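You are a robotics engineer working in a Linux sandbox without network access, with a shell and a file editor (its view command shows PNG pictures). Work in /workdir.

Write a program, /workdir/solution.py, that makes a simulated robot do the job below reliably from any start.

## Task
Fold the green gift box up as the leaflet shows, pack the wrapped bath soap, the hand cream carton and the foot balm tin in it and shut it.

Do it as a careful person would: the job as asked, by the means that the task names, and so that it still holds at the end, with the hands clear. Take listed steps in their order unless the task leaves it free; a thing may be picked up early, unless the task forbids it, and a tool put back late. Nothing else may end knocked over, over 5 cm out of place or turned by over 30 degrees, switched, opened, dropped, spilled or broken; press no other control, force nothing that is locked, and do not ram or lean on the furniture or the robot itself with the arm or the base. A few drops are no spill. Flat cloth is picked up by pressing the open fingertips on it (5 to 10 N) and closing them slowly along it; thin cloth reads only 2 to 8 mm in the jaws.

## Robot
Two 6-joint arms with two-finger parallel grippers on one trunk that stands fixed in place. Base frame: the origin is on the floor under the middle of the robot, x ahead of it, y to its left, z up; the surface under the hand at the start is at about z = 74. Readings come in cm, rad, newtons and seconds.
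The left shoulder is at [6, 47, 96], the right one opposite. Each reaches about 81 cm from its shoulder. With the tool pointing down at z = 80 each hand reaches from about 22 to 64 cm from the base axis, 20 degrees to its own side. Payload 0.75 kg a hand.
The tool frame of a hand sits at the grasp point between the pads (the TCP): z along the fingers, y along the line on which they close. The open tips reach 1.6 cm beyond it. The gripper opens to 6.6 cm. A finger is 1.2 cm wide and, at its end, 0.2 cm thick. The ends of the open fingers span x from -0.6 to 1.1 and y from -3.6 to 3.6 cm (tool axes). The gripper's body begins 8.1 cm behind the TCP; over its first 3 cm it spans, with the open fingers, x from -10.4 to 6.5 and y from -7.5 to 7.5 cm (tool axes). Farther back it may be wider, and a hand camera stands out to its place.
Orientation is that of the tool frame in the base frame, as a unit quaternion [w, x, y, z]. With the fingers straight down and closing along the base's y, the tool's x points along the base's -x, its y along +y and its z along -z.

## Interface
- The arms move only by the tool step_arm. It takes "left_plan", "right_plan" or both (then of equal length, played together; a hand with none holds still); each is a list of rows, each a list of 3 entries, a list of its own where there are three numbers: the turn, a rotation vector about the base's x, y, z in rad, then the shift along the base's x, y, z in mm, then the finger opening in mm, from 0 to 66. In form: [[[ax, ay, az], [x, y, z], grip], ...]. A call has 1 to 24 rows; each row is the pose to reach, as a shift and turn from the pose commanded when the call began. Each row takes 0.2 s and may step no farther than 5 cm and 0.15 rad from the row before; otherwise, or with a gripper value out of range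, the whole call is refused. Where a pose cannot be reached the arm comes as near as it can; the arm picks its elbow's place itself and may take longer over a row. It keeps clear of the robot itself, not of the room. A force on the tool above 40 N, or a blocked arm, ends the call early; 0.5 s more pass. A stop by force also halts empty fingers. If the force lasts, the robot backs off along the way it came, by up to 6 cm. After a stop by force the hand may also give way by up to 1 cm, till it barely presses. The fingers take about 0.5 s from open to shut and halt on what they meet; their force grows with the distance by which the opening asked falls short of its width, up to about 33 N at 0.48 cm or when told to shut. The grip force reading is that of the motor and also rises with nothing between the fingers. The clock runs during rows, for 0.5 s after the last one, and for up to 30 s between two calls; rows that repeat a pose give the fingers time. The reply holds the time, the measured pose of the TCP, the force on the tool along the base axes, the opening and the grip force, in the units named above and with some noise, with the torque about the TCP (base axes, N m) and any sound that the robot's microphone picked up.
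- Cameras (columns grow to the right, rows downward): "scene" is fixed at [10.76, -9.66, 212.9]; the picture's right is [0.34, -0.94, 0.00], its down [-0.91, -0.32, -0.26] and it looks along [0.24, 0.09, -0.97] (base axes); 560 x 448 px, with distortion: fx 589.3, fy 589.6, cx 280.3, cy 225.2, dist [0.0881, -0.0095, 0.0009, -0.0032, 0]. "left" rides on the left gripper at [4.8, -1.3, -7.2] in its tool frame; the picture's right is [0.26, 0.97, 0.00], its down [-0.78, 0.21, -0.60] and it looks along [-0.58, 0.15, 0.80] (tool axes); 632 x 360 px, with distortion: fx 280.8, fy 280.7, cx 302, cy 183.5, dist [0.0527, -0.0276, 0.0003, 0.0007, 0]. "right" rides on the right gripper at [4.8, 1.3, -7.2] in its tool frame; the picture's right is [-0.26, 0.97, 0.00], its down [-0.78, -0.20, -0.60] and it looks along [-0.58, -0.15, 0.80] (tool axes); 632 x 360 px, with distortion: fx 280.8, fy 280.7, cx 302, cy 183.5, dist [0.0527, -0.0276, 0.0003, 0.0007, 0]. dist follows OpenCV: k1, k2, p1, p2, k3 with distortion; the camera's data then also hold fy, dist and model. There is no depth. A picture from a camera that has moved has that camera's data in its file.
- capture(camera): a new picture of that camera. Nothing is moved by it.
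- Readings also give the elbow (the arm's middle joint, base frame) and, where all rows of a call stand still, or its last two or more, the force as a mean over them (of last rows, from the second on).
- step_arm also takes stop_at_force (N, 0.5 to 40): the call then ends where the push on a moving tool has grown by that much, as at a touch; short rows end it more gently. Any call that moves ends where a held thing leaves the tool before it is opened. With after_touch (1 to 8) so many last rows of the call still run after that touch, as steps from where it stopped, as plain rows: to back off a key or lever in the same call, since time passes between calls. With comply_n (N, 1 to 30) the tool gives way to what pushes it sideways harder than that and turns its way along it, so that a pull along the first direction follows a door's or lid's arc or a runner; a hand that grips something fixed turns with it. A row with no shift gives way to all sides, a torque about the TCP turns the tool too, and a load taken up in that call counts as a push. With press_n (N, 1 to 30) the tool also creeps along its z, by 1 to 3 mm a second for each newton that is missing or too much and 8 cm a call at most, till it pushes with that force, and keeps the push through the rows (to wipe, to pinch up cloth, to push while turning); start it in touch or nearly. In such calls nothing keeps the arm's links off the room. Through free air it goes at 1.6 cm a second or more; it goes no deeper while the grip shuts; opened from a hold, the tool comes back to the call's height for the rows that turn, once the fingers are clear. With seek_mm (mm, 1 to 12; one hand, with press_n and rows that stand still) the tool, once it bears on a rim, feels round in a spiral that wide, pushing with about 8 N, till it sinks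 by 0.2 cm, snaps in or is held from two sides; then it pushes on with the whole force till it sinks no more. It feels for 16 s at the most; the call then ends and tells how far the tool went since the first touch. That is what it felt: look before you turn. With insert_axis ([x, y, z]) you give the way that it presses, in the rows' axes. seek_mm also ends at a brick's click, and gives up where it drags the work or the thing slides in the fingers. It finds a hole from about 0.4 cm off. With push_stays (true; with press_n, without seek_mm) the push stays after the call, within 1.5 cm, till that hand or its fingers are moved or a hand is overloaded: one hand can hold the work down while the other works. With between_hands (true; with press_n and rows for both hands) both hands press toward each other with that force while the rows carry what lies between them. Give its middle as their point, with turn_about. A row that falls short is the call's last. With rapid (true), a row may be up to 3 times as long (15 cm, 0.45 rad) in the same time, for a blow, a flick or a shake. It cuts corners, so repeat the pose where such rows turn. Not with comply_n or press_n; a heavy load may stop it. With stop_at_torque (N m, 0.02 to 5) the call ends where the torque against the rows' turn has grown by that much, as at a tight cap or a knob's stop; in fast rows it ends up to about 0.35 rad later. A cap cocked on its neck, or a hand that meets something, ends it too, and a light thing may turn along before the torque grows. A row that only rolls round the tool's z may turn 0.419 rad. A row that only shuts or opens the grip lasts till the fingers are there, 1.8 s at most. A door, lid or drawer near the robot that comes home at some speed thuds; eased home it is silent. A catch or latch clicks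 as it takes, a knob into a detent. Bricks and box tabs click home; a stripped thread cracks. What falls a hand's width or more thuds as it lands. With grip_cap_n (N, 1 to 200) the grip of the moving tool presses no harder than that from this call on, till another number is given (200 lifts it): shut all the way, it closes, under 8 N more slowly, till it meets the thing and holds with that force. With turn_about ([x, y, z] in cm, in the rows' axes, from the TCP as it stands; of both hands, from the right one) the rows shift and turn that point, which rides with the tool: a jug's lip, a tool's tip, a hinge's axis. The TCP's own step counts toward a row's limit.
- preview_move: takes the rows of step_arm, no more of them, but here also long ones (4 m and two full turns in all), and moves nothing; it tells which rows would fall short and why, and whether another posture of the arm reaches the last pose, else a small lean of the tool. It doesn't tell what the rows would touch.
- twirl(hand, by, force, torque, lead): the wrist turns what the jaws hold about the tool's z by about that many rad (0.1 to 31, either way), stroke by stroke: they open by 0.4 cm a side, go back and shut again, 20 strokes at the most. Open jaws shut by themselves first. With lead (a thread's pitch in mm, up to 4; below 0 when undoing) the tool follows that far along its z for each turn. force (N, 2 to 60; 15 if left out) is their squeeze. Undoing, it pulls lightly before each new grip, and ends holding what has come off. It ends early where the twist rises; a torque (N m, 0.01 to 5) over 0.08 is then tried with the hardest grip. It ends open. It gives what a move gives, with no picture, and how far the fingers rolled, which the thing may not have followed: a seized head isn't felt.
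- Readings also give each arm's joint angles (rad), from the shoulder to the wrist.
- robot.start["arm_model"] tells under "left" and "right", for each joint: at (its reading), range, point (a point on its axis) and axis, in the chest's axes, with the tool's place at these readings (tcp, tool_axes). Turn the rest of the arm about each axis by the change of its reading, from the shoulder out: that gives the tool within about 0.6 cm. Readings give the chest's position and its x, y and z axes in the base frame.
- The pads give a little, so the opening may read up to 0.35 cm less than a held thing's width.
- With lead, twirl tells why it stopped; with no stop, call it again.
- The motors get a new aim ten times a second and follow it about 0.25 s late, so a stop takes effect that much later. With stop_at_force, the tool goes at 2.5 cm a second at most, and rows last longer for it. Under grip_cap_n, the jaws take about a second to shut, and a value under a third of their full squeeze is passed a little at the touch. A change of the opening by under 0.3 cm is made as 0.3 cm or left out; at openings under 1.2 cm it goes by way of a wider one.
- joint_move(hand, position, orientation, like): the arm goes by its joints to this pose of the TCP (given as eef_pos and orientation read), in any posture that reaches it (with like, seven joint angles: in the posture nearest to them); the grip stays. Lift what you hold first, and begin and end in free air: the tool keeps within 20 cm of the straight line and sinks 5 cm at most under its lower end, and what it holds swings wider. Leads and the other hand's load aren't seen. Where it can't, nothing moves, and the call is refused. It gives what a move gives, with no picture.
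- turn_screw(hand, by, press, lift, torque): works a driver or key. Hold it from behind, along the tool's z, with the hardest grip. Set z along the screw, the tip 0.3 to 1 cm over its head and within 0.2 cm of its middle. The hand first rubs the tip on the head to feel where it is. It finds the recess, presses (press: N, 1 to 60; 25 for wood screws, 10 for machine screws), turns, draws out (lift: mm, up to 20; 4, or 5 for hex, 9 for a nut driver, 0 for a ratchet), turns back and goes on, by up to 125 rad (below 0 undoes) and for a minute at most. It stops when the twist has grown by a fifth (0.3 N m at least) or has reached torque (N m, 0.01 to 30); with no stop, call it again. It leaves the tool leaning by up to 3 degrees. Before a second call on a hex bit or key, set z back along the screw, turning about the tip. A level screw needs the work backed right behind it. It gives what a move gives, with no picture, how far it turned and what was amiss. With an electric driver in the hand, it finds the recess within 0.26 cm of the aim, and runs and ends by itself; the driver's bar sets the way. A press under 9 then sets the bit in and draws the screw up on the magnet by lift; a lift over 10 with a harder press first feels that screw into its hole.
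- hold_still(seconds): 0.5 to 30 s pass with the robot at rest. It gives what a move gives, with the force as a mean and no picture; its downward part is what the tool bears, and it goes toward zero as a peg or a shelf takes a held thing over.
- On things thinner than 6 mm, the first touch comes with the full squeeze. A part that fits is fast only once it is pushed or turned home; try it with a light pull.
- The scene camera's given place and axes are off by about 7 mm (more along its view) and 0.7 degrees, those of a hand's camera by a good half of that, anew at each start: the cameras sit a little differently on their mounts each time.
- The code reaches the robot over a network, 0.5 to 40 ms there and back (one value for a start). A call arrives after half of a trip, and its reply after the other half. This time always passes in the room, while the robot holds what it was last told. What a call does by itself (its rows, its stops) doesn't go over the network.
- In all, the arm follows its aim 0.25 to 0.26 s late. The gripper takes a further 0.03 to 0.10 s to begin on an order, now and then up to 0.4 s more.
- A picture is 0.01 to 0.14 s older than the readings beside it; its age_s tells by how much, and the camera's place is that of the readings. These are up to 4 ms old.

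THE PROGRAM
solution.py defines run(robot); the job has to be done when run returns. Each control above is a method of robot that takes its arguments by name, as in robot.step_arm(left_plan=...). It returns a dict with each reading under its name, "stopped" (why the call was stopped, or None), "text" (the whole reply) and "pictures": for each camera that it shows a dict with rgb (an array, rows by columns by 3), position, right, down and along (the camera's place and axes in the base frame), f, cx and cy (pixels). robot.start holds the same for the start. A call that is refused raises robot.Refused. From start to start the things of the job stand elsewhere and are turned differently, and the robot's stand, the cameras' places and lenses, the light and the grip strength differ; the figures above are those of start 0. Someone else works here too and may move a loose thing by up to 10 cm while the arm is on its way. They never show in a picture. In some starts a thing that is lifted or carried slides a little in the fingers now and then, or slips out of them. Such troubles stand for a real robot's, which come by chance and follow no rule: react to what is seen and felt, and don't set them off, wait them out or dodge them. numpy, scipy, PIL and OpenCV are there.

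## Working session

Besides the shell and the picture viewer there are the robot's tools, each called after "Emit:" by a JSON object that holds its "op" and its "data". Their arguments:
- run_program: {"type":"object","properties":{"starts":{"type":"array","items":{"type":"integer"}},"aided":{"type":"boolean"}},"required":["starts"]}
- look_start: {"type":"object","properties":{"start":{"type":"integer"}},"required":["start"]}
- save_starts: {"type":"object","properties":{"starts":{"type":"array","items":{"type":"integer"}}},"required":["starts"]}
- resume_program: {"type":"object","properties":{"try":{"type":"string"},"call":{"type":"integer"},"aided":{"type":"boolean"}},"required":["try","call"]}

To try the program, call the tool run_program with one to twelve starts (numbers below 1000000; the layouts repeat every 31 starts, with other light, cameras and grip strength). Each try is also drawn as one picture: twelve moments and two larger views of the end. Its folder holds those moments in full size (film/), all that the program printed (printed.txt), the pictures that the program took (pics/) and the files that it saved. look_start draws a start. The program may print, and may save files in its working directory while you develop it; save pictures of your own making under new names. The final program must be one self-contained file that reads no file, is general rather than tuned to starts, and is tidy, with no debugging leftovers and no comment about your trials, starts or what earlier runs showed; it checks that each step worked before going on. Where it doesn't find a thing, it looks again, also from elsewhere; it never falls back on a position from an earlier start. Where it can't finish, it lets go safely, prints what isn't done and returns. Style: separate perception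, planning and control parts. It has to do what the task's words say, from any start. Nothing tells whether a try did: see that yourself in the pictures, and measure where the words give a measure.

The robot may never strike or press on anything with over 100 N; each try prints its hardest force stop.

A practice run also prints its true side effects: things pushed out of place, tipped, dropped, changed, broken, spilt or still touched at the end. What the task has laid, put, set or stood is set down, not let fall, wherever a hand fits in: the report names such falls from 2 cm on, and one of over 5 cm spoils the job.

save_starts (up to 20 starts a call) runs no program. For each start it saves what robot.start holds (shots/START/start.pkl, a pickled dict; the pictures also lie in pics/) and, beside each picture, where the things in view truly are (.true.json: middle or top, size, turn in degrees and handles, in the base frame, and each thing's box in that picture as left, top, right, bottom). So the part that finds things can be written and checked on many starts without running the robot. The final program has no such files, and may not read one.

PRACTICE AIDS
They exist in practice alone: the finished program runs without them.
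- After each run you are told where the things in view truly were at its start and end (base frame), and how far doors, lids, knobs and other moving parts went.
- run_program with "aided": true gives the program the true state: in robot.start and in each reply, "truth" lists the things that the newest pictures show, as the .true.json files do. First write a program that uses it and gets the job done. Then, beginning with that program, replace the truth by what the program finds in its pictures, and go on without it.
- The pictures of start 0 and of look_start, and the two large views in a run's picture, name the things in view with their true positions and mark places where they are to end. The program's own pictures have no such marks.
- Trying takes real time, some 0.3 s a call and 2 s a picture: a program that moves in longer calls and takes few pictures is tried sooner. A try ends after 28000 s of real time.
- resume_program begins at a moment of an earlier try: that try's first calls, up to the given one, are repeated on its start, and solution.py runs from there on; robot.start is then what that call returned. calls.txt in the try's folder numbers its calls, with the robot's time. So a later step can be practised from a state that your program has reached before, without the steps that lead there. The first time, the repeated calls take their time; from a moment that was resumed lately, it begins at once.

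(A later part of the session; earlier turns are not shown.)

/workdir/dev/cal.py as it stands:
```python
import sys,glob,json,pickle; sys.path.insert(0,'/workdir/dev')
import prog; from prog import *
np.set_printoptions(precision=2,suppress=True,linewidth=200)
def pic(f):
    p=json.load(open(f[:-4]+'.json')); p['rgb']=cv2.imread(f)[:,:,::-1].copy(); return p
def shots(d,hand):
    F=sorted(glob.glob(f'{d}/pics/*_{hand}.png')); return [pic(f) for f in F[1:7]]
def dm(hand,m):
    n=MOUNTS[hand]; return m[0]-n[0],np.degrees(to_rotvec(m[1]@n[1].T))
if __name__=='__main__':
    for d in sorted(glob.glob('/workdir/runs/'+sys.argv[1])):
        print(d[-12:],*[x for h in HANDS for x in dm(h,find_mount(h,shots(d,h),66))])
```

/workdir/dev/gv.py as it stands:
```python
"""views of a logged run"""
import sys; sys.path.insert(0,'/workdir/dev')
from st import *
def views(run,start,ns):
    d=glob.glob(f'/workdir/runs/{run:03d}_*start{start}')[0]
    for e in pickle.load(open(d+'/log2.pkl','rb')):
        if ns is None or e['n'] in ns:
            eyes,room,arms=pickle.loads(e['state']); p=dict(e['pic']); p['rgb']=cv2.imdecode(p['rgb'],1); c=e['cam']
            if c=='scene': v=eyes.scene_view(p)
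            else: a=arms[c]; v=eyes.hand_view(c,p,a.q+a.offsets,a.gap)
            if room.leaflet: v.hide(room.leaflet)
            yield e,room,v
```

```bash
cd /workdir; cat src/c_see.py
```

```text
# ---------------------------------------------------------------- perception

NO_RIMS = np.zeros((0, 4, 3))
GLARE = 560
CARD_COLOUR = np.array([0.283, 0.42, 0.297])
LEFT_MOUNT = (np.array([4.83, -1.28, -7.2]),
              np.array([[0.2563, -0.7757, -0.5768], [0.9666, 0.2057, 0.1528], [0.0002, -0.5967, 0.8025]]))
MOUNTS = {'left': LEFT_MOUNT,
          'right': (LEFT_MOUNT[0] * [1, -1, 1], LEFT_MOUNT[1] * np.outer([1, -1, 1], [-1, 1, 1]))}


def doubt(cm, deg):
    """Standard deviations of a pose's shift and rotation vector."""
    return np.r_[[cm] * 3, [np.radians(deg)] * 3]


def camera_pose(picture):
    return np.array(picture['position']), np.c_[picture['right'], picture['down'], picture['along']]


def colour_gains(pictures):
    """Channel gains that give the card its known colour, or None if no card shows."""
    rgb = np.vstack([p['rgb'][::3, ::3].reshape(-1, 3) for p in pictures]).astype(float)
    card = rgb[(rgb[:, 1] - rgb[:, 0] > 0.085 * (rgb.sum(1) + 15)) & (rgb[:, 1] > 60)]
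    if len(card) < 100:
        return None
    return CARD_COLOUR / np.median(card / card.sum(1, keepdims=True), axis=0)


def unclipped(rgb):
    """A picture in which overexposed wood has its red back, judged by its green and blue."""
    red, green, blue = np.moveaxis(rgb.astype(np.float32), -1, 0)
    wood = (red > 248) & (green - blue > 45)
    return np.dstack([np.where(wood, np.maximum(red, green + 0.7 * (green - blue)), red), green, blue])


class View:
    """An undistorted picture, the colours of its pixels and the camera that took it.

    `error` is a small move of the camera about `pivot` that a fit may find, and `doubt`
    says how large it is expected to be.  A hand camera's pivot is the tool's point.
    """

    def __init__(self, picture, gains, position, axes, pivot=None, shrink=1):
        K = np.array([[picture['f'], 0, picture['cx']], [0, picture['fy'], picture['cy']], [0, 0, 1.]])
        rgb = unclipped(cv2.undistort(np.asarray(picture['rgb']), K, np.array(picture['dist'], float)))
        rgb = cv2.resize(rgb, None, fx=1 / shrink, fy=1 / shrink, interpolation=cv2.INTER_AREA)
        self.focus, self.centre = np.diag(K)[:2] / shrink, (K[:2, 2] + 0.5) / shrink - 0.5
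        self.position, self.axes = position, axes
        self.pivot = position if pivot is None else pivot
        self.error, self.doubt = np.zeros(6), np.zeros(6)
        red, green, blue = np.moveaxis(cv2.GaussianBlur(rgb, (0, 0), 0.5) * np.float32(gains), -1, 0)
        self.light = red + green + blue + 15
        self.green = (green - red) / self.light
        self.yellow = (red + green - 2 * blue) / 2 / self.light
        self.vivid = 0.476 * self.green + 0.879 * self.yellow
        self.free = np.ones(self.light.shape, np.float32)

    def camera(self, error=None):
        error = self.error if error is None else error
        R = from_rotvec(error[3:])
        return self.pivot + error[:3] + R @ (self.position - self.pivot), R @ self.axes

    def project(self, points, error=None):
        position, axes = self.camera(error)
        local = (points - position) @ axes
        return local[..., :2] / np.maximum(local[..., 2:], 0.3) * self.focus + self.centre

    def on_level(self, pixels, z=TABLE):
        """Where the rays of these pixels meet a level plane."""
        position, axes = self.camera()
        flat = (np.asarray(pixels, float) - self.centre) / self.focus
        rays = np.concatenate([flat, np.ones_like(flat[..., :1])], -1) @ axes.T
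        return position + rays * (z - position[2]) / np.minimum(rays[..., 2:], -0.05)

    def hide_fingers(self, R, gap):
        """Leave out what the fingers cover, since they mirror the colours around them."""
        finger = np.array([(-0.3, -0.1, 1.7), (0.95, -0.1, 1.7), (0.95, 0.35, 1.7), (-0.3, 0.35, 1.7),
                           (-1.6, 0, -1.9), (1.6, 0, -1.4), (1.6, 1.6, -1.4), (-1.6, 2, -1.9),
                           (-3.2, 0, -5), (-3.2, 5, -5), (2.6, 4.5, -4.5), (2.2, 0, -4.5)])
        for side in (-1, 1):
            points = self.pivot + ((finger + Y * gap / 20) * (1, side, 1)) @ R.T
            cv2.fillConvexPoly(self.free, cv2.convexHull(self.project(points).astype(np.int32)), 0)

    def hide(self, thing, where=True):
        self.free *= ~(where & (self.draw(thing.solids(), NO_RIMS, None, (0, 0, *self.light.shape[::-1])) >= 0))

    def card_evidence(self):
        """Per pixel: +1 for green card to -1 for table or cut edge, and how much that counts."""
        return (np.clip((self.green - 0.005) / 0.09, -1, 1),
                np.clip((self.vivid - 0.06) / 0.025, 0, 1) * np.clip(self.light / 30 - 2, 0, 1) * self.free)

    def wood(self):
        return (self.green < -0.055) & (self.vivid > 0.07) & (self.light > 130)

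    def draw(self, solids, rims, error, window):
        """The picture these pieces would give within a window: +1 on them, -1 beside them."""
        fine, (x0, y0, x1, y1) = 3, window
        position, axes = self.camera(error)
        canvas = np.zeros(((y1 - y0) * fine, (x1 - x0) * fine), np.uint8)

        def pixels(local):
            spots = local[..., :2] / local[..., 2:] * self.focus + self.centre - (x0, y0)
            return np.round(((spots + 0.5) * fine - 0.5) * 8).astype(np.int32)

        for solid in solids:
            a = (solid - position) @ axes
            if a[..., 2].min() < 1:
                b = np.roll(a, 1, axis=1)
                cut = (a[..., 2] < 1) != (b[..., 2] < 1)
                share = (1 - a[cut][:, 2:]) / (b[cut] - a[cut])[:, 2:]
                a = np.vstack([a[a[..., 2] >= 1], a[cut] + share * (b[cut] - a[cut])])
            if a.size:
                cv2.fillConvexPoly(canvas, cv2.convexHull(pixels(a.reshape(-1, 3))), 255, shift=3)
        local = (rims - position) @ axes
        cv2.fillPoly(canvas, list(pixels(local[local[..., 2].min(1) > 1])), 0, shift=3)
        return cv2.resize(canvas, (x1 - x0, y1 - y0), interpolation=cv2.INTER_AREA).astype(np.float32) / 127.5 - 1


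class Match:
    """Compares drawings of one thing with the evidence in one view."""

    def __init__(self, view, evidence, thing, border):
        self.view = view
        points = np.vstack([solid.reshape(-1, 3) for solid in thing.solids()])
        spots, size = view.project(points), np.array(view.light.shape[::-1])
        x0, y0 = np.clip(spots.min(0) - border, 0, size - 8).astype(int)
        x1, y1 = np.clip(spots.max(0) + border, (x0 + 8, y0 + 8), size).astype(int)
        self.window = (x0, y0, x1, y1)
        self.seen, self.weight = (layer[y0:y1, x0:x1].astype(np.float32) for layer in evidence)
        self.range = np.percentile(norm(points - view.position), 20)

    def sight(self, thing):
        return thing.rims_in_sight(self.view.camera()[0]) if isinstance(thing, Box) else None

    def residual(self, thing, sight, error=None, blur=0.7):
        rims = NO_RIMS if sight is None else thing.rims()[sight]
        drawn = cv2.GaussianBlur(self.view.draw(thing.solids(), rims, error, self.window), (0, 0), 0.7)
        misfit = (drawn - self.seen) * self.weight
        if blur >= 2:
            misfit = cv2.resize(misfit, None, fx=1 / blur, fy=1 / blur, interpolation=cv2.INTER_AREA)
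        return cv2.GaussianBlur(misfit, (0, 0), 1.2 if blur >= 2 else blur).ravel()

    def cost(self, thing):
        """The misfit, as an area at the thing's distance."""
        return float(np.square(self.residual(thing, self.sight(thing)) * self.range / self.view.focus[0]).sum())


def wrong_share(matches, thing):
    """The share of the thing's area on which drawings and pictures disagree; 1 if it is hardly seen."""
    areas = [(m.weight * (m.seen > 0)).sum() for m in matches]
    shares = [(np.abs(m.residual(thing, m.sight(thing))) > 1.2).sum() / area
              for m, area in zip(matches, areas) if area > 40]
    return np.mean(shares) if shares else 1.


def align(matches, build, spread, lever, blurs):
    """Fit the numbers x of a thing `build(x)`, and the views' errors, to the pictures.

    x starts from zero with standard deviations `spread`; a unit of x moves the thing's
    edges by about `lever` cm.  Returns x and the information matrix of the whole fit.
    """
    count = len(spread)
    sigma = np.concatenate([spread] + [np.maximum(m.view.doubt, 1e-7) for m in matches])
    x = np.concatenate([np.zeros(count)] + [m.view.error for m in matches])
    for blur in blurs:
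        information, pull = np.diag(sigma ** -2.), -x / sigma ** 2 * (sigma > 1e-6)
        thing = build(x[:count])
        for i, match in enumerate(matches):
            own = np.arange(6) + count + 6 * i
            columns = [k for k in [*range(count), *own] if sigma[k] > 1e-6]
            sight, step = match.sight(thing), 0.6 * max(blur, 1) * match.range / match.view.focus[0]
            levers = np.r_[lever, np.tile([1, 1, 1] + [match.range] * 3, len(matches))]

            def residual(k=0, by=0.):
                z = x + by * (np.arange(len(x)) == k)
                return match.residual(build(z[:count]) if by and k < count else thing, sight, z[own], blur)

            J = np.array([(residual(k, step / levers[k]) - residual(k, -step / levers[k])) * levers[k] / 2 / step
                          for k in columns], float)
            information[np.ix_(columns, columns)] += 0.15 * J @ J.T
            pull[columns] -= 0.15 * J @ residual()
        x = x + np.linalg.solve(information, pull)
        for i, match in enumerate(matches):
            match.view.error = x[count + 6 * i:count + 6 * i + 6]
    return x[:count], information


def fit_pose(matches, thing, cm, deg, blurs):
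    x, _ = align(matches, lambda x: thing.moved(thing.pose + x), [cm, cm, deg], [1, 1, 0.2], blurs)
    return thing.moved(thing.pose + x)


def search_box(views, box, yaws):
    """The place and turn, anywhere on the table, at which the box best covers the green."""
    xs, ys = np.arange(-20., 100), np.arange(-80., 100)
    grid = np.stack(np.meshgrid(xs, ys, [TABLE]), -1)[:, :, 0]
    plans = [cv2.remap(np.multiply(*view.card_evidence()).astype(np.float32),
                       view.project(grid).astype(np.float32), None, cv2.INTER_LINEAR) for view in views]
    best = []
    for yaw in yaws:
        cover = 0
        for view, plan in zip(views, plans):
            stamp = np.zeros((101, 101), np.float32)
            for solid in box.moved((*box.pose[:2], yaw)).solids():
                shadow = view.on_level(view.project(solid.reshape(-1, 3)))[:, :2] - box.pose[:2] + 50
                cv2.fillConvexPoly(stamp, cv2.convexHull(np.round(shadow * 8).astype(np.int32)), 1, shift=3)
            cover = cover + cv2.filter2D(plan, -1, stamp, borderType=cv2.BORDER_CONSTANT)
        _, score, _, (column, row) = cv2.minMaxLoc(cover)
        best.append((score, xs[column], ys[row], yaw))
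    return box.moved(max(best)[1:])


def track_box(views, box, hinges, drift):
    """Refit the box after it may have drifted; `hinges` gives the range each named one may be in.

    The first view is the scene camera's.  Also returns the share of the green that does not fit.
    """
    def cost(box):
        return sum(match.cost(box) for match in matches)

    def scanned(box):
        if any(PANELS[name].parent in names for name in names) and len(names) < 4:
            coarse = itertools.product(*[np.arange(*hinges[name], 3. + 6 * len(names)) for name in names])
            box = min([box] + [box.folded(dict(zip(names, angles))) for angles in coarse], key=cost)
        for name in names * min(len(names), 2):
            box = min([box.folded({name: angle}) for angle in np.arange(*hinges[name], 3.)], key=cost)
        return box

    def fitted(box):
        def build(x):
            return Box(*(box.pose + x[:3]), {**box.angles, **{n: box.angles[n] + d for n, d in zip(names, x[3:])}})

        set_errors(np.zeros((len(views), 6)))
        x, _ = align(matches, build, [0.5, 0.5, 1.5] + [6] * len(names), [1, 1, 0.2] + [0.1] * len(names),
                     (4, 3, 2, 2, 1, 1, 0.7))
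        return cost(build(x)), build(x), [view.error for view in views]

    def set_errors(errors):
        for view, error in zip(views, errors):
            view.error = error

    set_errors(np.zeros((len(views), 6)))
    matches, names = [Match(view, view.card_evidence(), box, 40) for view in views], list(hinges)
    box = fit_pose(matches[:1], box, drift, 3 * drift, (6, 3, 3, 2) if drift > 1 else (3, 2))
    guesses, fits = [scanned(box), box], []
    for guess in guesses:
        if not any(all(abs(guess.angles[name] - fit[1].angles[name]) < 7 for name in names) for fit in fits):
            fits.append(fitted(guess))
        _, box, errors = min(fits, key=lambda fit: fit[0])
        set_errors(errors)
        if guess is guesses[1] and len(views) > 1 and len(guesses) < 3:
            guesses.append(scanned(box))
    return box, wrong_share(matches, box)


def find_lid(view, box):
    """The angle of the half-shut lid, from the front, where its bent flap is lit and the inside dark; or None."""
    view.hide(outsides(box, view.position, 'front wall', 'wall top'))
    green = (view.green > 0.05) & (view.free > 0)
    lit = binary_opening(green & (view.light > max(0.5 * np.percentile(np.r_[view.light[green], 0], 90), 80)),
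                         np.ones((5, 5)))
    patches, count = label(lit)
    flap = patches == 1 + np.argmax(np.bincount(patches.ravel(), minlength=count + 2)[1:])
    match = Match(view, (2. * flap - 1, view.free), box, 200)
    covers = {angle: outsides(box.folded({'lid': angle}), view.position, 'lid', 'lid flap') for angle in range(40, 76)}
    angle = min(covers, key=lambda angle: match.cost(covers[angle]))
    return angle if flap.sum() > 400 and wrong_share([match], covers[angle]) < 0.35 else None


def sampled(layer, pixels):
    return map_coordinates(layer, [pixels[..., 1], pixels[..., 0]], order=1, mode='nearest')


def find_mount(hand, pictures, gap):
    """How a hand camera really sits, from the edges of the fingers in its pictures."""
    inner, inner_root = np.array([-0.14, -0.05, 1.61]), np.array([-1.38, 0.29, -1.9])
    outer, outer_root = np.array([0.81, 0.23, 1.61]), np.array([1.44, 1.45, -1.4])
    edges = [(inner, inner_root, np.linspace(0.06, 0.95, 10)), (outer, outer_root, np.linspace(0.06, 0.8, 10)),
             (inner, np.array([0.81, -0.04, 1.61]), np.linspace(0.25, 0.75, 4))]
    middle = (inner + inner_root + outer + outer_root) / 4
    spots, ahead, within = np.moveaxis(np.array([
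        (np.array([a + (b - a) * t, a + (b - a) * (t + 0.01), middle]) + Y * gap / 20) * (1, side, 1)
        for side in (1, -1) for a, b, shares in edges for t in shares]), 1, 0)
    views = [View(picture, np.ones(3), *MOUNTS[hand]) for picture in pictures]
    lights, view, sigma = [gaussian_filter(v.light / 3, 0.6) for v in views], views[0], doubt(0.35, 0.23)
    pixels = view.project(spots)
    normals = (view.project(ahead) - pixels)[:, ::-1] * (1, -1)
    normals *= (np.sign(((pixels - view.project(within)) * normals).sum(1)) / norm(normals))[:, None]

    shifts = np.array(list(itertools.product(np.arange(-1.8, 1.81, 0.1), repeat=3)))
    usual, shifted = gaussian_filter(np.mean(np.log(lights), axis=0), 2), view.project(spots - shifts[:, None])
    rises = sampled(usual, shifted + 3 * normals) - sampled(usual, shifted - 3 * normals)
    view.error[:3] = shifts[np.minimum(rises, 0.5).sum(1).argmax()]

    for reach in (10, 5, 3, 3):
        pixels = view.project(spots)
        steps = np.arange(-reach, reach + 0.01, 0.5)
        lines = pixels[:, None] + steps[:, None] * normals[:, None]
        found = []
        for light in lights:
            level = sampled(light, lines)
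            rise = level[:, 2:] - level[:, :-2]
            peak = (rise / (level[:, 1:-1] + 20)).argmax(1)[:, None]
            weight = np.maximum(rise, 0) ** 2 * (np.abs(np.arange(rise.shape[1]) - peak) < 4) + 1e-9
            found.append((weight @ steps[1:-1] / weight.sum(1), np.take_along_axis(rise, peak, 1)[:, 0] > 4))

        def misfit(error):
            shift = ((view.project(spots, error) - pixels) * normals).sum(1)
            return np.concatenate([(shift - edge) * clear * 2 for edge, clear in found] + [error / sigma])

        view.error = least_squares(misfit, view.error, loss='soft_l1', f_scale=2, x_scale=sigma).x
    return view.camera()


def sight_tool(view, R, blank):
    """The tool's pose in the flat blank's axes as one picture gives it, with a weight matrix."""
    view.doubt = doubt(1.5, 5)
    match = Match(view, view.card_evidence(), blank, 80)
    _, information = align([match], lambda x: blank, [], [], (14, 14, 10, 10, 6, 6, 3, 3, 2, 1, 1, 0.7))
    if wrong_share([match], blank) > 0.03:
        return None
    spread = np.linalg.inv(information) + np.diag(doubt(0.12, 0.25) ** 2)
    return (blank.to_local(view.pivot + view.error[:3]), blank.R.T @ from_rotvec(view.error[3:]) @ R,
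            np.linalg.cholesky(np.linalg.inv(spread)).T)


def solve_offsets(sightings, blank):
    """The joints' zero errors and the blank's pose that agree best with all sightings."""
    sigma = np.r_[1.5, 1.5, 1., np.tile(np.radians([4, 2.3, 2.3, 6, 3, 6]), 2)]

    def split(x):
        return Placed(*(blank.pose + x[:3])), {'left': x[3:9], 'right': x[9:]}

    def misfit(x):
        place, offsets = split(x)
        errors = [x / sigma]
        for hand, q, (p_seen, R_seen, weight) in sightings:
            p, R = forward(hand, q + offsets[hand])
            errors.append(weight @ np.r_[p - place.to_base(p_seen), to_rotvec(R @ (place.R @ R_seen).T)])
        return np.concatenate(errors)

    place, offsets = split(least_squares(misfit, np.zeros(15), loss='soft_l1', f_scale=1.5, x_scale=sigma).x)
    return blank.moved(place.pose), offsets


def blobs(mask, closing):
    """The outlines of a mask's patches, the largest first."""
    mask = cv2.morphologyEx(mask.astype(np.uint8), cv2.MORPH_CLOSE, np.ones((closing, closing), np.uint8))
    return sorted(cv2.findContours(mask, cv2.RETR_EXTERNAL, cv2.CHAIN_APPROX_NONE)[0], key=cv2.contourArea)[::-1]


def filled(view, outline):
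    return cv2.fillConvexPoly(np.zeros(view.light.shape, np.float32), cv2.convexHull(outline), 1)


class Tabletop:
    """The part of the table that has been seen, as a convex outline; a hand's camera counts where it looks steeply."""

    def __init__(self, scene, *hand_views):
        patches = []
        for view in (scene, *hand_views):
            top = binary_opening((view.wood() | (view.green > 0.08)) & (view.free > 0), np.ones((5, 5)))
            for outline in blobs(top, 3):
                if cv2.contourArea(outline) > 2500:
                    spots = view.on_level(np.argwhere(view.wood() & top & (filled(view, outline) > 0))[:, ::-1])
                    steep = norm((spots - view.position) * FLAT) < 1.7 * (view.position[2] - TABLE)
                    patches.append(spots if view is scene else spots[steep])
        spots = np.vstack([patch[:, :2] for patch in patches if len(patch) and np.median(patch[:, 0]) > 20])
        self.outline = cv2.convexHull(spots.astype(np.float32))[:, 0].astype(float)

    def inside(self, points):
        """How far within the edge points are."""
        along = np.roll(self.outline, -1, 0) - self.outline
        inward = along[:, ::-1] * (-1, 1) / norm(along)[:, None]
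        return (points[..., :2] @ inward.T - (self.outline * inward).sum(1)).min(-1)


def pale(view):
    """Pixels that are as light as paper, judged by the table's wood."""
    paper = 1.2 * np.median(view.light[view.wood()]) if view.wood().any() else 400
    return (view.light > paper) & (np.abs(view.green + 0.015) < 0.04) & (view.yellow < 0.115)


def find_leaflet(views):
    """The pose in which the sheet best covers paper and its margin does not, or None."""
    def patch(across, heights):
        return np.array([(z * Leaflet.SLOPE - (z == 0) * 1.2, y, z) for y in across for z in heights])

    sheet = patch(np.linspace(-20, 20, 13), (1, 2.5, 8, 14, 20, 25))
    margin = np.vstack([patch(np.linspace(-20, 20, 21), (0,)), patch((-22.2, 22.2), np.linspace(1, 25, 12))])
    points, shares = np.vstack([sheet, margin]), np.r_[[1 / len(sheet)] * len(sheet), [-1 / len(margin)] * len(margin)]
    papers = [cv2.morphologyEx(pale(v).astype(np.float32), cv2.MORPH_CLOSE, np.ones((9, 9))) for v in views]
    best, reach = np.array([68., 8., 0.]), np.array([32., 52., 60.])
    for step, blur in ((2.5, 4), (1., 2), (0.4, 1)):
        axes = [np.arange(-r, r + 0.01, s) + b for b, r, s in zip(best, reach, (step, step, 3 * step))]
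        poses = np.stack(np.meshgrid(*axes), -1).reshape(-1, 3).astype(np.float32)
        spots = points @ np.swapaxes(turn(UP, poses[:, 2]), 1, 2) + np.c_[poses[:, :2], [TABLE] * len(poses)][:, None]
        score = 0
        for view, paper in zip(views, papers):
            evidence = cv2.GaussianBlur((paper - view.wood()) * view.free, (0, 0), blur)
            score += cv2.remap(evidence, view.project(spots).astype(np.float32), None, cv2.INTER_LINEAR) @ shares
        best, reach = poses[score.argmax()], 2 * np.array([step, step, 3 * step])
    return Leaflet(*best) if score.max() > 0.6 else None


def good_masks(view, name):
    """The pixels of a good's colour; and the same with the glare beside them, if there is any."""
    if name == 'tin':
        mask = (view.yellow < -0.035) & (view.green > 0.015) & (view.light > 120)
    elif name == 'carton':
        mask = (view.green < -0.015 - np.maximum(view.vivid, 0.015)) & (view.vivid < 0.045) & (view.light > 170)
    else:
        mask = pale(view) & (view.yellow > 0.03)
    mask = binary_opening(mask & (view.free > 0), np.ones((2, 2)))
    glare = (view.light > GLARE) & (view.vivid < 0.03) & (view.free > 0)
    grown = binary_propagation(mask, mask=mask | glare)
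    return [mask, grown] if grown.sum() > 1.1 * mask.sum() else [mask]


def find_good(view, name, allowed):
    """A good's pose from its colour and outline, or None; `allowed(point)` limits where."""
    closing = max(3, int(0.9 * view.focus[0] / (view.position[2] - TABLE)))
    found = []
    for outline in (outline for mask in good_masks(view, name) for outline in blobs(mask, closing)[:8]):
        top = view.on_level(outline[:, 0], TABLE + GOOD_HEIGHT)[:, :2].astype(np.float32)
        middle, (a, b), yaw = cv2.minAreaRect(top)
        good = Good(name, *middle, yaw if a > b else yaw + 90)
        if not 0.35 < a * b / good.length / good.width < 3 or not allowed(good.origin):
            continue
        patch = filled(view, outline)
        around = (cv2.dilate(patch, np.ones((4 * closing + 1,) * 2)) - patch) * view.free * (view.light > 100)
        if (around * (np.abs(view.green) > 0.05) * (view.vivid > 0.05)).sum() < 0.3 * around.sum():
            continue
        evidence = (2 * patch - 1, np.maximum(patch, (view.vivid > 0.07) | (name == 'tin')) * view.free)
        match = Match(view, evidence, good, 25)
        for shade in (0, GOOD_HEIGHT)[:1 + (name == 'soap')]:
            fit = fit_pose([match], Good(name, *good.pose, shade), 3, 1e-7 if name == 'tin' else 30, (3, 3, 2, 2, 1, 1))
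            found.append((wrong_share([match], fit), fit))
    share, good = min(found, key=lambda f: f[0], default=(1, None))
    return good if share < 0.2 else None


class Eyes:
    """What is known of the cameras; turns their pictures into views."""

    def __init__(self, pictures):
        self.scene = camera_pose(pictures['scene'])
        self.mounts, self.gains = dict(MOUNTS), dict.fromkeys(pictures, np.ones(3))
        for camera, picture in pictures.items():
            self.balance(camera, [picture])

    def balance(self, camera, pictures):
        gains = colour_gains(pictures)
        if gains is not None:
            self.gains[camera] = gains

    def scene_view(self, picture):
        return View(picture, self.gains['scene'], *self.scene)

    def hand_view(self, hand, picture, q, gap):
        (p, R), (position, axes) = forward(hand, q), self.mounts[hand]
        view = View(picture, self.gains[hand], p + R @ position, R @ axes, pivot=p, shrink=2)
        view.hide_fingers(R, gap)
        view.doubt = doubt(0.25, 0.5)
        return view

    def calibrate(self, shots, scene, blank, leaflet):
        """From pictures of the flat blank, find the cameras' places; returns the blank and the joints' errors.

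        Each shot is a hand, its joint readings and its picture, taken with open fingers.
        """
        for hand in HANDS:
            pictures = [picture for taker, _, picture in shots if taker == hand]
            self.balance(hand, pictures)
            self.mounts[hand] = find_mount(hand, pictures, 66)
        offsets = dict.fromkeys(HANDS, np.zeros(6))
        for _ in range(3):
            sightings = []
            for hand, q, picture in shots:
                view = self.hand_view(hand, picture, q + offsets[hand], 66)
                view.hide(leaflet)
                sighting = sight_tool(view, forward(hand, q + offsets[hand])[1], blank)
                sightings += [(hand, q, sighting)] if sighting else []
            blank, offsets = solve_offsets(sightings, blank)
        if min(sum(taker == hand for taker, *_ in sightings) for hand in HANDS) < 3:
            raise Setback('the hand cameras do not show the flat box clearly')
        scene.doubt = doubt(0.8, 0.7)
        align([Match(scene, scene.card_evidence(), blank, 40)], lambda x: blank, [], [], (6, 6, 3, 3, 2, 1, 1, 0.7))
        self.scene = scene.camera()
        return blank, offsets
```

```bash
cd /workdir; cat src/e_control.py src/f_skills.py
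```

```text
# ---------------------------------------------------------------- control

FRICTION = np.radians([0.2, 0.72, 0.35, 0.05, 0.1, 0.15])
STIFFNESS = np.array([90, 286, 215, 60, 90, 15.])


class Arm:
    """One arm: its readings, its known errors and what it was last told.

    `goal` is where the tool is meant to be and how hard it pushes there.  `command` is the
    pose that the robot is asked for to that end, with sag, friction and push allowed for.
    """

    def __init__(self, hand, reading):
        self.hand = hand
        self.offsets, self.trim, self.lag, self.heading = np.zeros((4, 6))
        self.read(reading)
        self.goal = Way(*self.pose(), 66, ZERO)
        position, axes = camera_pose(reading['pictures'][hand])
        self.from_camera = (self.goal.p - position) @ axes, axes.T @ self.goal.R
        self.command = forward(hand, self.q + SAG)

    def read(self, reading):
        R = Rotation.from_quat(np.roll(reading[f'{self.hand}_orientation'], -1)).as_matrix()
        self.q = inverse(self.hand, np.array(reading[f'{self.hand}_eef_pos']), R)
        self.gap, self.squeeze = 10 * reading[f'{self.hand}_finger_gap'], reading[f'{self.hand}_grasp_force']

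    def read_picture(self, picture):
        position, axes = camera_pose(picture)
        self.q = inverse(self.hand, position + axes @ self.from_camera[0], axes @ self.from_camera[1])

    def pose(self):
        return forward(self.hand, self.q + self.offsets + self.trim)

    def at(self, point):
        p, R = self.pose()
        return p + R @ point

    def balls(self):
        return arm_balls(self.hand, *self.pose(), self.gap)

    def correct(self, offsets, trim):
        """Take on new errors without moving."""
        q = inverse(self.hand, self.goal.p, self.goal.R) + offsets + trim - self.offsets - self.trim
        self.goal = Way(*forward(self.hand, q), self.goal.gap, self.goal.force)
        self.offsets, self.trim = offsets, trim

    def trim_by(self, error):
        """Allow for a small shift and turn of the tool that its camera has shown."""
        J, scale = jacobian(self.hand, self.q) / doubt(0.05, 0.1)[:, None], np.radians(1.5)
        trim = np.linalg.solve(J.T @ J + np.eye(6) / scale ** 2, J.T @ (error / doubt(0.05, 0.1)))
        self.correct(self.offsets, self.trim + trim)

    def wound(self, way):
        """The joint angles for a waypoint, and how far the push winds the soft joints up."""
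        q = inverse(self.hand, way.p, way.R)
        if not way.force.any():
            return q, np.zeros(6)
        return q, way.force @ jacobian(self.hand, q, TIPS)[:3] / 100 / STIFFNESS

    def commands(self, rows):
        before, poses = sum(self.wound(self.goal)), []
        for row in rows:
            q, wind = self.wound(row)
            if norm(forward(self.hand, q)[0] - row.p) > 0.5 or np.abs(q + wind - before).max() > 1:
                raise Setback(f'the {self.hand} hand cannot reach {row.p.round(1)}')
            moving = np.clip(self.heading + (q + wind - before) / 0.002, -1, 1)
            self.heading = np.where(np.abs(wind) > 0.7 * FRICTION, np.sign(wind), moving)
            before = q + wind
            asked = before - self.offsets - self.trim + SAG + self.lag + FRICTION * self.heading
            poses.append(forward(self.hand, np.minimum(asked, JOINT_HIGH - 0.005)))
        return poses


class Hands:
    """Drives both arms along waypoints."""

    def __init__(self, robot):
        self.robot, self.clicks = robot, 0
        self.arms = {hand: Arm(hand, robot.start) for hand in HANDS}

    def __getitem__(self, hand):
        return self.arms[hand]

    def call(self, tool, **arguments):
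        try:
            reply = getattr(self.robot, tool)(**arguments)
        except self.robot.Refused as refusal:
            raise Setback(f'{tool} was refused: {refusal}') from refusal
        for arm in self.arms.values():
            arm.read(reply)
        self.clicks += ' '.join(re.findall('heard:.*', reply['text'])).count('click')
        return reply

    def capture(self, camera):
        picture = self.robot.capture(camera=camera)['pictures'][camera]
        if camera in HANDS:
            self[camera].read_picture(picture)
        return picture

    def follow(self, plans, speed=3., turn_rate=0.12, force_rate=5., hold=1, by_joints=False, **options):
        """Play a list of waypoints for each hand in `plans`, at so many cm, rad and N a row."""
        rows, last = {hand: [] for hand in plans}, {hand: self[hand].goal for hand in plans}
        for ways in zip(*plans.values()):
            legs = {hand: Leg(hand, last[hand], way, by_joints) for hand, way in zip(plans, ways)}
            count = max(leg.rows(speed, turn_rate, force_rate) for leg in legs.values())
            for hand, leg in legs.items():
                rows[hand] += [leg.at((i + 1) / count) for i in range(count)]
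                last[hand] = rows[hand][-1]
        queue = {}
        for hand in plans:
            rows[hand] += [last[hand]] * hold
            if by_joints:
                self[hand].lag = np.zeros(6)
            queue[hand] = list(zip(rows[hand], self[hand].commands(rows[hand])))
        self.play(queue, options)

    def play(self, queue, options):
        """Send rows until all are done.  A card that slips from the fingers only interrupts them."""
        slips = 0
        while any(queue.values()):
            self.shorten_steps(queue)
            plans = {f'{hand}_plan': [[to_rotvec(R @ self[hand].command[1].T).tolist(),
                                       (10 * (p - self[hand].command[0])).tolist(),
                                       float(np.clip(row.gap, 0, 66))] for row, (p, R) in rows[:24]]
                     for hand, rows in queue.items()}
            reply = self.call('step_arm', **plans, **options)
            stop = re.search(r'in row (\d+)', reply['stopped'] or '')
            short = re.search(r'out of reach.*?row (\d+)', reply['text'])
            done = int(stop.group(1)) - 1 if stop else int(short.group(1)) if short else 24
            for hand, rows in queue.items():
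                if done:
                    self[hand].goal, self[hand].command = rows[:done][-1]
                del rows[:done]
            if reply['stopped']:
                slips, left = slips + 1, max(map(len, queue.values()))
                slipped = 'held thing left' in reply['text'] and slips < 7
                for hand, arm in self.arms.items():
                    if not slipped:
                        arm.goal, arm.lag = Way(*arm.pose(), arm.goal.gap, ZERO), np.zeros(6)
                    elif hand not in queue and arm.goal.force.any():
                        queue[hand] = [(arm.goal, arm.command)] * left
                    arm.command = forward(hand, arm.q + SAG)
                if not slipped:
                    raise Setback(f'a move was stopped: {reply["stopped"]}')
            elif short:
                raise Setback('a pose was out of reach')

    def shorten_steps(self, queue):
        """Halve steps that are longer than a row may be."""
        i = 0
        while i < max(map(len, queue.values())):
            steps = {hand: (rows[i - 1][1] if i else self[hand].command, rows[i][1]) for hand, rows in queue.items()}
            if all(norm(b[0] - a[0]) < 4.9 and norm(to_rotvec(b[1] @ a[1].T)) < 0.147 for a, b in steps.values()):
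                i += 1
                continue
            for hand, (a, b) in steps.items():
                halfway = ((a[0] + b[0]) / 2, from_rotvec(to_rotvec(b[1] @ a[1].T) / 2) @ a[1])
                queue[hand].insert(i, (queue[hand][i][0], halfway))

    def go(self, hand, *ways, **options):
        self.follow({hand: ways}, **options)

    def take_bearings(self, hand):
        """In free air, see that the arm is about at its goal; if not, reckon its command anew."""
        arm = self[hand]
        if norm(arm.pose()[0] - arm.goal.p) > 1.2:
            arm.command = forward(hand, arm.q + SAG + arm.lag + FRICTION * arm.heading)
            self.go(hand, Way())

    def settle(self, hand):
        """In free air, take out what the arm falls short of its goal."""
        arm = self[hand]
        for _ in range(3):
            if norm(arm.pose()[0] - arm.goal.p) < 0.12:
                return
            short = inverse(hand, arm.goal.p, arm.goal.R) - arm.offsets - arm.trim - arm.q
            arm.lag = np.clip(arm.lag + short, -0.03, 0.03)
            arm.heading = np.where(np.abs(short) > 0.0015, np.sign(short), arm.heading)
            self.go(hand, Way())

    def touch(self, hand, way, **options):
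        """Come down lightly on what is expected at a waypoint; returns where it was met."""
        self.go(hand, way.shifted(1.2 * UP)._replace(force=ZERO), **options)
        self.settle(hand)
        self.go(hand, way, way._replace(force=-6 * UP), speed=0.6)
        return self[hand].at(way.point)

    def unhook(self, hand):
        """Right a slanting hand a little on the fingertips that it presses with, for they may have caught in card."""
        arm = self[hand]
        R = turn(unit(np.cross(UP, arm.goal.R[:, 2])), 14) @ arm.goal.R
        self.go(hand, Way(arm.at(TIPS), R, force=-6 * UP, point=TIPS), turn_rate=0.06)

    def lift_off(self, hand, by, gap=None):
        """Stop pushing and draw back."""
        self.go(hand, Way(gap=gap, force=ZERO), Way(self[hand].pose()[0] + by), force_rate=8, hold=0)


# ---------------------------------------------------------------- skills

class Worker:
    """Looking, getting about, and moving the box and the goods."""

    def __init__(self, robot):
        self.hands, self.eyes, self.room = Hands(robot), Eyes(robot.start['pictures']), Room()
        self.held, self.views, self.loose, self.creased, self.packed = None, [], {}, set(), set()

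    @property
    def box(self):
        return self.room.box

    def view(self, camera, picture=None, leaflet=False):
        picture = picture or self.hands.capture(camera)
        if camera == 'scene':
            view = self.eyes.scene_view(picture)
        else:
            arm = self.hands[camera]
            arm.correct(arm.offsets, np.zeros(6))
            view = self.eyes.hand_view(camera, picture, arm.q + arm.offsets, arm.gap)
        if self.room.leaflet and not leaflet:
            view.hide(self.room.leaflet)
        return view

    def look(self, *hands, hinges=None, drift=0.8):
        """Find the box and some of its hinges anew; returns how far it was from where it was thought.

        The pictures are kept in `views`, with the cameras' places fitted to the box.
        """
        self.views = views = [self.view(camera) for camera in ('scene', *hands)]
        before, free = self.box, [view.free.copy() for view in views]
        self.loosen(hinges or {})
        goods = [packed_places(before, name)[0].bulk() for name in self.packed]
        if self.held:
            p, R = self.hands[self.held.hand].pose()
            goods.append(p + self.held.bulk @ R.T)
        for view in views:
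            view.hide(Pieces(goods), view.green < 0.05)
        box, wrong = track_box(views, before, hinges or {}, drift)
        if wrong > 0.05:
            found = search_box(views[:1], box, before.pose[2] + np.arange(-45, 46, 5))
            start = found if track_box(views, found, hinges or {}, 2)[1] < wrong else before
            box, wrong = track_box(views, start, hinges or {}, 2 if start is found else drift)
        if wrong > 0.25:
            raise Setback('the box does not look as it should')
        self.room.box = box
        for view, pixels in zip(views, free):
            view.free = pixels
        for hand, view in zip(hands, views[1:]):
            self.hands[hand].trim_by(view.error)
        return norm(box.at(0, 10) - before.at(0, 10)) + 0.15 * abs(box.pose[2] - before.pose[2])

    def loosen(self, hinges):
        """Note ranges in which hinges may be found if the present step goes wrong."""
        for name, span in hinges.items():
            span = (*span, *self.loose.get(name, ()))
            self.loose[name] = (min(span), max(span))

    def look_over(self):
        """Find the box anew, and from above how its loose panels now stand."""
        self.look(hinges=self.loose, drift=2)
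        if self.loose:
            spot = np.mean([self.box.on(name, PANELS[name].crease) for name in self.loose], axis=0)
            hand = 'left' if self.box.to_local(spot)[1] > 0 else 'right'
            self.travel(hand, lookouts(self.room, hand, spot)[1])
            self.look(hand, hinges=self.loose)

    def spot_goods(self, views, names, near=None):
        """Note where these goods are seen, near their last places or a point; returns the names of the others."""
        def allowed(point):
            return (self.room.table.inside(point) > -6 and self.room.leaflet.distance(point) > 0
                    and (norm(point - MIDDLE) < 52 if around is None else norm(point - around) < 14))

        for view in views:
            view.hide(outsides(self.box, view.position, *PANELS), view.green > 0.05)
        missing = []
        for name in names:
            around = self.room.goods[name].origin if name in self.room.goods else near
            good = next(filter(None, (find_good(view, name, allowed) for view in views)), None)
            if good:
                self.room.goods[name] = good
            else:
                missing.append(name)
        return missing

    def seek_goods(self, names):
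        """Look for goods with the scene camera, and if need be from several places with the hands."""
        missing = self.spot_goods([self.view('scene')], names)
        for hand, x, y in (('right', 38, -28), ('right', 26, -24), ('right', 52, -24), ('right', 40, -6),
                           ('right', 36, -44), ('left', 36, 6), ('left', 36, 26)):
            if not missing:
                return
            self.travel(hand, lookouts(self.room, hand, np.array([x, y, TABLE]))[0])
            missing = self.spot_goods([self.view(hand), self.view('scene')], missing)
        if missing:
            raise Trouble(f'the {missing[0]} is nowhere to be seen')

    def travel(self, hand, way, load=None, hold=1):
        """Go through free air to a waypoint, sending the other hand off if it is in the way."""
        other = self.hands[OTHER[hand]]
        route, spare = self.room.route(hand, self.hands[hand].goal, way, other.balls(), load)
        if spare < -0.5 and not other.goal.force.any() and way is not PARKING[hand] and not self.parked(other.hand):
            self.park(other.hand)
            route, spare = self.room.route(hand, self.hands[hand].goal, way, other.balls(), load)
        if spare < -2.5:
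            raise Setback(f'the {hand} hand has no clear way')
        self.hands.go(hand, *route, speed=4.5, turn_rate=0.135, by_joints=True, hold=hold)
        self.hands.take_bearings(hand)

    def parked(self, hand):
        return norm(self.hands[hand].goal.p - PARKING[hand].p) < 4

    def unpin(self, hand):
        if self.hands[hand].goal.force.any():
            self.hands.lift_off(hand, 9 * UP)

    def park(self, *hands):
        for hand in hands:
            self.unpin(hand)
            if not self.parked(hand):
                self.travel(hand, PARKING[hand])

    def choose(self, plans, beside=None):
        plan = self.room.best(plans, beside)
        if plan is None:
            raise Cramped('no hand can get at the box there')
        return plan

    def approach(self, plan, hover, hinges=None):
        """Go to `hover(plan)` and look, till the box is where the plan has it; returns the plan as it then is."""
        for _ in range(3):
            self.travel(plan.hand, hover(plan))
            moved = self.look(plan.hand, hinges=hinges)
            plan = plan.again(self.box)
            if moved < 2:
                return plan
            if self.room.rate(plan) < 0:
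                break
        raise Setback('the box has been moved')

    def pin(self, plan, spots):
        """Have the other hand hold the box down, clear of a plan's hand."""
        hand = OTHER[plan.hand]
        arm = self.hands[hand]
        if arm.goal.force.any() and apart(plan.balls(), arm.balls()).min() > 3:
            return
        self.unpin(hand)
        pins = [pin for spot in spots for pin in Pin.options(self.box, hand, spot)]
        pin = self.choose([pin for pin in pins if self.room.rate(pin) > 0 and pin.spares_box()], plan)
        pin = self.approach(pin, lambda pin: pin.keys[0])
        tip = self.hands.touch(hand, pin.way)
        if abs(tip[2] - pin.way.p[2]) > 0.8:
            raise Setback('the finger did not come down on the box')
        self.hands.go(hand, Way(tip, force=-22 * UP, point=TIPS))

    def make_ready(self, works):
        """Bring the box to where the first of the works can be done, and the goods out of its way."""
        self.station(works)
        plans = [self.choose(kind.options(self.box, *given)) for kind, *given in works[0]]
        if not self.clear_goods([plan.balls() for plan in plans]):
            raise Cramped('the goods cannot be put out of the way')

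    def station(self, works):
        """Move the box if the first of the works is hard to do there, to a place that also suits the next ones."""
        room = self.room
        for _ in range(8):
            ease = room.rate_work(works[0], self.box.pose[None])[0] * room.roomy(self.box.pose)
            if ease > room.ENOUGH:
                break
            targets = room.stations(works, max(self.box.angles['left side'], self.box.angles['right side']) > 70)
            if not targets or ease > max(0, room.rate_work(works[0], targets[0][None])[0] - 0.5):
                break
            self.park(*HANDS)
            self.move_box(*room.first_haul(targets))

    def move_box(self, plan, poses):
        hand, sweep = plan.hand, [self.box.moved(pose) for pose in poses[::2]]
        swept = [balls for box in sweep for balls in ((box.cloud()[::2], 1.), plan.again(box).balls())]
        if not self.clear_goods(swept):
            return self.room.cramped.append(poses[-1])
        plan = self.approach(plan, lambda plan: plan.keys[0])
        poses = np.linspace(self.box.pose, poses[-1], 7)
        if isinstance(plan, Drag):
            self.slide(hand, plan.way, np.r_[poses[-1, :2] - poses[0, :2], 0])
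        else:
            self.pinch(hand, plan.way)
            ways = [plan.again(self.box.moved(pose)).way._replace(gap=0) for pose in poses]
            self.hands.go(hand, *[way.shifted(0.3 * UP) for way in ways], ways[-1], speed=1.5, turn_rate=0.06)
            self.hands.go(hand, Way(gap=30), ways[-1].shifted(8 * UP)._replace(gap=30))
        self.room.box = self.box.moved(poses[-1])
        self.look(hand, drift=2)

    def slide(self, hand, way, shift):
        """Press the fingertips on something and draw it along the table."""
        tip = self.hands.touch(hand, way)
        self.hands.go(hand, Way(tip, force=-11 * UP, point=TIPS), Way(),
                      Way(tip + shift, force=4 * unit(shift) - 11 * UP, point=TIPS), speed=1.1)
        self.hands.lift_off(hand, 8 * UP)

    def pinch(self, hand, way, force=200):
        """Come down over an edge of card and shut the fingers on it."""
        self.hands.go(hand, way.shifted(-3.5 * way.R[:, 2]), way, speed=2)
        self.hands.settle(hand)
        self.hands.go(hand, Way(gap=0), hold=2 if force > 30 else 5, grip_cap_n=force)
        if not 1.2 < self.hands[hand].gap < 6:
            raise Setback('the fingers did not take the card')

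    def clear_goods(self, keep_off):
        """Put aside the goods that lie too near some sets of balls; returns whether there was room for that."""
        names = [name for name in GOOD_SIZES if name not in self.packed]
        if names:
            self.spot_goods([self.view('scene')], names)
        for name in names:
            if name not in self.room.goods:
                self.seek_goods([name])
            good = self.room.goods[name]
            if min(clear_of(balls, good.cloud()).min() for balls in keep_off) < 2:
                self.park('left')
                places = self.room.waiting_places(good, keep_off)
                if not places:
                    return False
                self.move_good(name, lambda: places)
        return True

    def move_good(self, name, targets, into_box=False):
        """Bring a good to one of `targets()` and see that it is there."""
        for _ in range(6):
            plan = self.take(name, targets, into_box)
            if plan and self.put(plan, targets if into_box else None):
                return
        raise Trouble(f'the {name} could not be moved')

    def take(self, name, targets, into_box):
        """Pick a good up; returns the plan for the rest, or None if that is to be tried again."""
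        if name not in self.room.goods:
            self.seek_goods([name])
        good = self.room.goods[name]
        plan = self.room.transfer(good, targets(), into_box)
        if plan is None:
            places = self.room.waiting_places(good, [])
            if into_box and self.room.transfer(good, places):
                self.move_good(name, lambda: places)
            else:
                self.pull_nearer(good)
            return None
        hand, arm = plan.hand, self.hands[plan.hand]
        self.travel(hand, plan.lookout)
        del self.room.goods[name]
        if self.spot_goods([self.view(hand), self.view('scene')], [name], good.origin):
            return None
        seen = plan.again(self.room.goods[name], plan.target)
        if norm(seen.good.origin - good.origin) > 2.5 or abs(seen.good.pose[2] - plan.good.pose[2]) > 15:
            return None
        plan = seen
        self.hands.go(hand, plan.pick.shifted(3 * UP))
        self.hands.settle(hand)
        self.hands.go(hand, plan.pick, speed=1)
        if arm.at(TIPS)[2] < plan.pick.p[2] + 0.8:
            self.hands.go(hand, Way(gap=10 * good.width - 14), hold=5, grip_cap_n=15)
        if not self.grips(hand):
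            self.hands.go(hand, plan.pick, plan.lookout)
            return None
        self.held = plan
        del self.room.goods[name]
        self.hands.go(hand, plan.pick.shifted(8.5 * UP)._replace(gap=None), hold=0)
        return plan

    def grips(self, hand):
        arm = self.hands[hand]
        return arm.squeeze > 4 and arm.gap > arm.goal.gap + 2

    def put(self, plan, targets):
        """Set the held good down; returns whether it is then seen in its place."""
        hand, name = plan.hand, plan.good.name
        gap = self.hands[hand].goal.gap
        if self.grips(hand):
            self.travel(hand, plan.entry.shifted(8.5 * UP)._replace(gap=gap), plan.load)
        if targets and self.grips(hand):
            self.look(hand)
            plan = plan.again(plan.good, targets()[0])
            self.hands.go(hand, plan.entry.shifted(7 * UP)._replace(gap=gap))
            self.hands.settle(hand)
            self.hands.go(hand, plan.entry.shifted(3.2 * UP)._replace(gap=gap))
        if not self.grips(hand):
            self.held = None
            self.hands.go(hand, Way(self.hands[hand].goal.p + 3 * UP, gap=plan.place.gap))
            return False
        self.hands.settle(hand)
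        self.set_down(hand, plan.entry, plan.place)
        self.hands.go(hand, plan.place.shifted(7 * UP), plan.review.shifted(0.05 * plan.style[2] * UP))
        if self.spot_goods([self.view(hand)], [name], plan.target.origin):
            self.park(hand)
            self.seek_goods([name])
        return norm(self.room.goods[name].origin - plan.target.origin) < (2.3 if targets else 3)

    def set_down(self, hand, entry, way):
        shut = way._replace(gap=None)
        self.hands.go(hand, entry.shifted(UP)._replace(gap=None), speed=1.5)
        self.hands.go(hand, shut.shifted(0.8 * UP), shut, shut._replace(force=-4 * UP), speed=0.5)
        self.hands.go(hand, Way(self.hands[hand].pose()[0], gap=way.gap, force=ZERO), hold=2)
        self.held = None

    def pull_nearer(self, good):
        """Slide a good that no hand can take, with the shut fingers on its top."""
        hand, start, end = self.room.pull(good)
        self.travel(hand, start.shifted(8 * UP)._replace(gap=66), hold=3)
        self.spot_goods([self.view(hand)], [good.name], good.origin)
        moved = self.room.goods.pop(good.name).origin - good.origin
        if norm(moved) < 2.5:
            self.hands.go(hand, Way(gap=0), hold=3)
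            self.slide(hand, start.shifted(moved - 0.4 * unit(end.p - start.p)), end.p - start.p)
        self.park(hand)

    def recover(self):
        """After a setback: put down what is held, let go and draw both hands back."""
        if self.held:
            hand, arm = self.held.hand, self.hands[self.held.hand]
            if self.grips(hand):
                self.travel(hand, self.held.pick.shifted(8.5 * UP)._replace(gap=arm.goal.gap), self.held.load)
                self.set_down(hand, self.held.pick, self.held.pick)
            self.held = None
        for hand in HANDS:
            arm = self.hands[hand]
            if not self.parked(hand):
                p, R = arm.pose()
                wider = min(16, 66 - arm.gap) if arm.gap > 1 else 0
                self.hands.go(hand, Way(p + (0.1 + wider / 20 * abs(R[2, 1])) * UP, force=ZERO))
                self.hands.go(hand, Way(gap=arm.gap + wider), grip_cap_n=200)
                back = arm.goal.shifted(3 * UP - 5 * arm.goal.R[:, 2])
                if self.room.ease(hand, back.p, back.R, back.gap) > -1:
                    self.hands.go(hand, back, speed=2, hold=0)
        self.park(*HANDS)
```

```bash
cd /workdir; cat dev/gtest.py; cat dev/cal4.py; ls runs | tail -30; ls runs/139_start395 runs/139_start395/pics | head -80
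```

```text
"""goods finder on logged views: old vs new"""
import sys; sys.path.insert(0,'/workdir/dev'); sys.path.insert(0,'/workdir/tmp')
from gv import *
import prog_old
def test(run,start):
    for e,room,v in views(run,start,None):
        if e['tag'] or not room.table or e['n']<32: continue
        v.hide(outsides(room.box, v.position, *PANELS), v.green > 0.05)
        for n,full in NAMES.items():
            t=e['truth'].get(full)
            if not t or t['n']!=e['n'] or t['centre'][2]>75.6: continue
            c=np.array(t['centre']); px=v.project(c+[0,0,1.1]); H,W=v.light.shape
            if not(10<px[0]<W-10 and 10<px[1]<H-10) or v.free[int(px[1]),int(px[0])]==0 or (e['cam']!='scene' and norm(c-v.position)>26): continue
            out=[]
            for m in (prog_old,prog):
                g=m.find_good(v,n,lambda p:norm((p-c)[:2])<14)
                out.append(-1 if g is None else norm(g.pose[:2]-c[:2]))
            yield (start,e['n'],e['cam'],n,*np.round(out,1))
if __name__=='__main__':
    R=[]
    for a in sys.argv[1:]:
        for d in glob.glob(f'/workdir/runs/{a}*'):
            r=re.search(r'(\d+)_start(\d+)',d); R+=test(int(r[1]),int(r[2]))
    for cam in ('scene','hand'):
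        for n in NAMES:
            A=np.array([r[4:] for r in R if r[3]==n and (r[2]=='scene')==(cam=='scene')])
            print(cam,n,len(A),'miss',(A<0).sum(0),'>1.3',(A>1.3).sum(0),'med',np.median(A,0))
    for r in R:
        if abs(r[4]-r[5])>0.4 or (r[2]!='scene' and not 0<=r[5]<1): print(*r)
import sys,time; sys.path.insert(0,'/workdir/dev')
from cal import *
from multiprocessing import Pool
cv2.setNumThreads(1)
def load(d):
    L=pickle.load(open(d+'/log2.pkl','rb')); sh=[]; k=0
    for e in L[:24]:
        e['pic']['rgb']=cv2.imdecode(e['pic']['rgb'],1); eyes,room,arms=pickle.loads(e['state'])
        if e['cam']!='scene' and len(sh)<12: a=arms[e['cam']]; a.read_picture(e['pic']); sh.append((e['cam'],a.q,e['pic']))
        elif len(sh)==12 and e['cam']=='scene':
            k+=1
            if k==2: return sh,eyes,room,e
def run(d,verbose=False):
    try: sh,eyes,room,e=load(d)
    except Exception as x: return None
    if [s[0] for s in sh]!=['left']*6+['right']*6: return None
    out=[]; so=prog.solve_offsets
    def spy(sightings,blank):
        b,off=so(sightings,blank); res=[]
        for hand,q,(ps,Rs,W) in sightings:
            p,R=forward(hand,q+off[hand]); r=np.r_[p-b.to_base(ps),to_rotvec(R@(b.R@Rs).T)]; res.append((hand[0]+str([i for i,s in enumerate(sh) if s[1] is q][0]%6),round(float(norm(W@r)),1)))
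        out.append((b.pose,off,res)); return b,off
    prog.solve_offsets=spy
    sc=eyes.scene_view(e['pic']); sc.hide(room.leaflet); t=time.process_time()
    eyes.calibrate(sh,sc,room.box,room.leaflet); prog.solve_offsets=so; T=e['truth']['green gift box']
    if verbose:
        for b,off,res in out: print(b,np.degrees(off['left']),np.degrees(off['right']),res)
    b,off,res=out[-1]
    return d.split('/')[-1],b-np.r_[T['centre'][:2],T['yaw']],np.degrees(off['left']),np.degrees(off['right']),res,time.process_time()-t
if __name__=='__main__':
    if len(sys.argv)>1: print(run(glob.glob('/workdir/runs/'+sys.argv[1])[0],True)); sys.exit()
    D={}
    for d in sorted(glob.glob('/workdir/runs/1[1-5]*')):
        if glob.glob(d+'/log2.pkl') and any(l.startswith('== 1 ') for f in glob.glob(d+'/log.txt')+[d+'/printed.txt'] for l in open(f)): D[d.split('start')[1]]=d
    with Pool(2) as p:
        for r in p.imap(run,D.values()):
            if r: print(r[0],r[1].round(1),r[2].round(1),r[3].round(1),len(r[4]),max(r[4],key=lambda x:x[1]),round(np.median([x[1] for x in r[4]]),1),flush=True)
149_start428
149_start429
149_start430
149_start431
150_start432
150_start433
150_start434
150_start435
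150_start436
150_start437
150_start438
150_start439
150_start440
150_start441
150_start442
150_start443
151_start441
152_start444
152_start445
152_start446
152_start447
152_start448
152_start449
152_start450
152_start451
152_start452
152_start453
152_start454
152_start472
153_start447
runs/139_start395:
calls.txt
film
film.png
log.txt
log2.pkl
marks.pkl
pics
printed.txt
solution.py

runs/139_start395/pics:
000_left.json
000_left.png
000_right.json
000_right.png
000_scene.json
000_scene.png
001_scene.json
001_scene.png
004_left.json
004_left.png
007_left.json
007_left.png
009_left.json
009_left.png
012_left.json
012_left.png
014_left.json
014_left.png
017_left.json
017_left.png
020_right.json
020_right.png
023_right.json
023_right.png
025_right.json
025_right.png
028_right.json
028_right.png
030_right.json
030_right.png
033_right.json
033_right.png
035_right.json
035_right.png
037_scene.json
037_scene.png
038_scene.json
038_scene.png
039_right.json
039_right.png
041_scene.json
041_scene.png
042_scene.json
042_scene.png
044_scene.json
044_scene.png
045_left.json
045_left.png
055_scene.json
055_scene.png
056_left.json
056_left.png
068_scene.json
068_scene.png
069_left.json
069_left.png
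080_scene.json
080_scene.png
081_left.json
081_left.png
092_scene.json
092_scene.png
093_left.json
093_left.png
1009_right.json
1009_right.png
1011_right.json
1011_right.png
```

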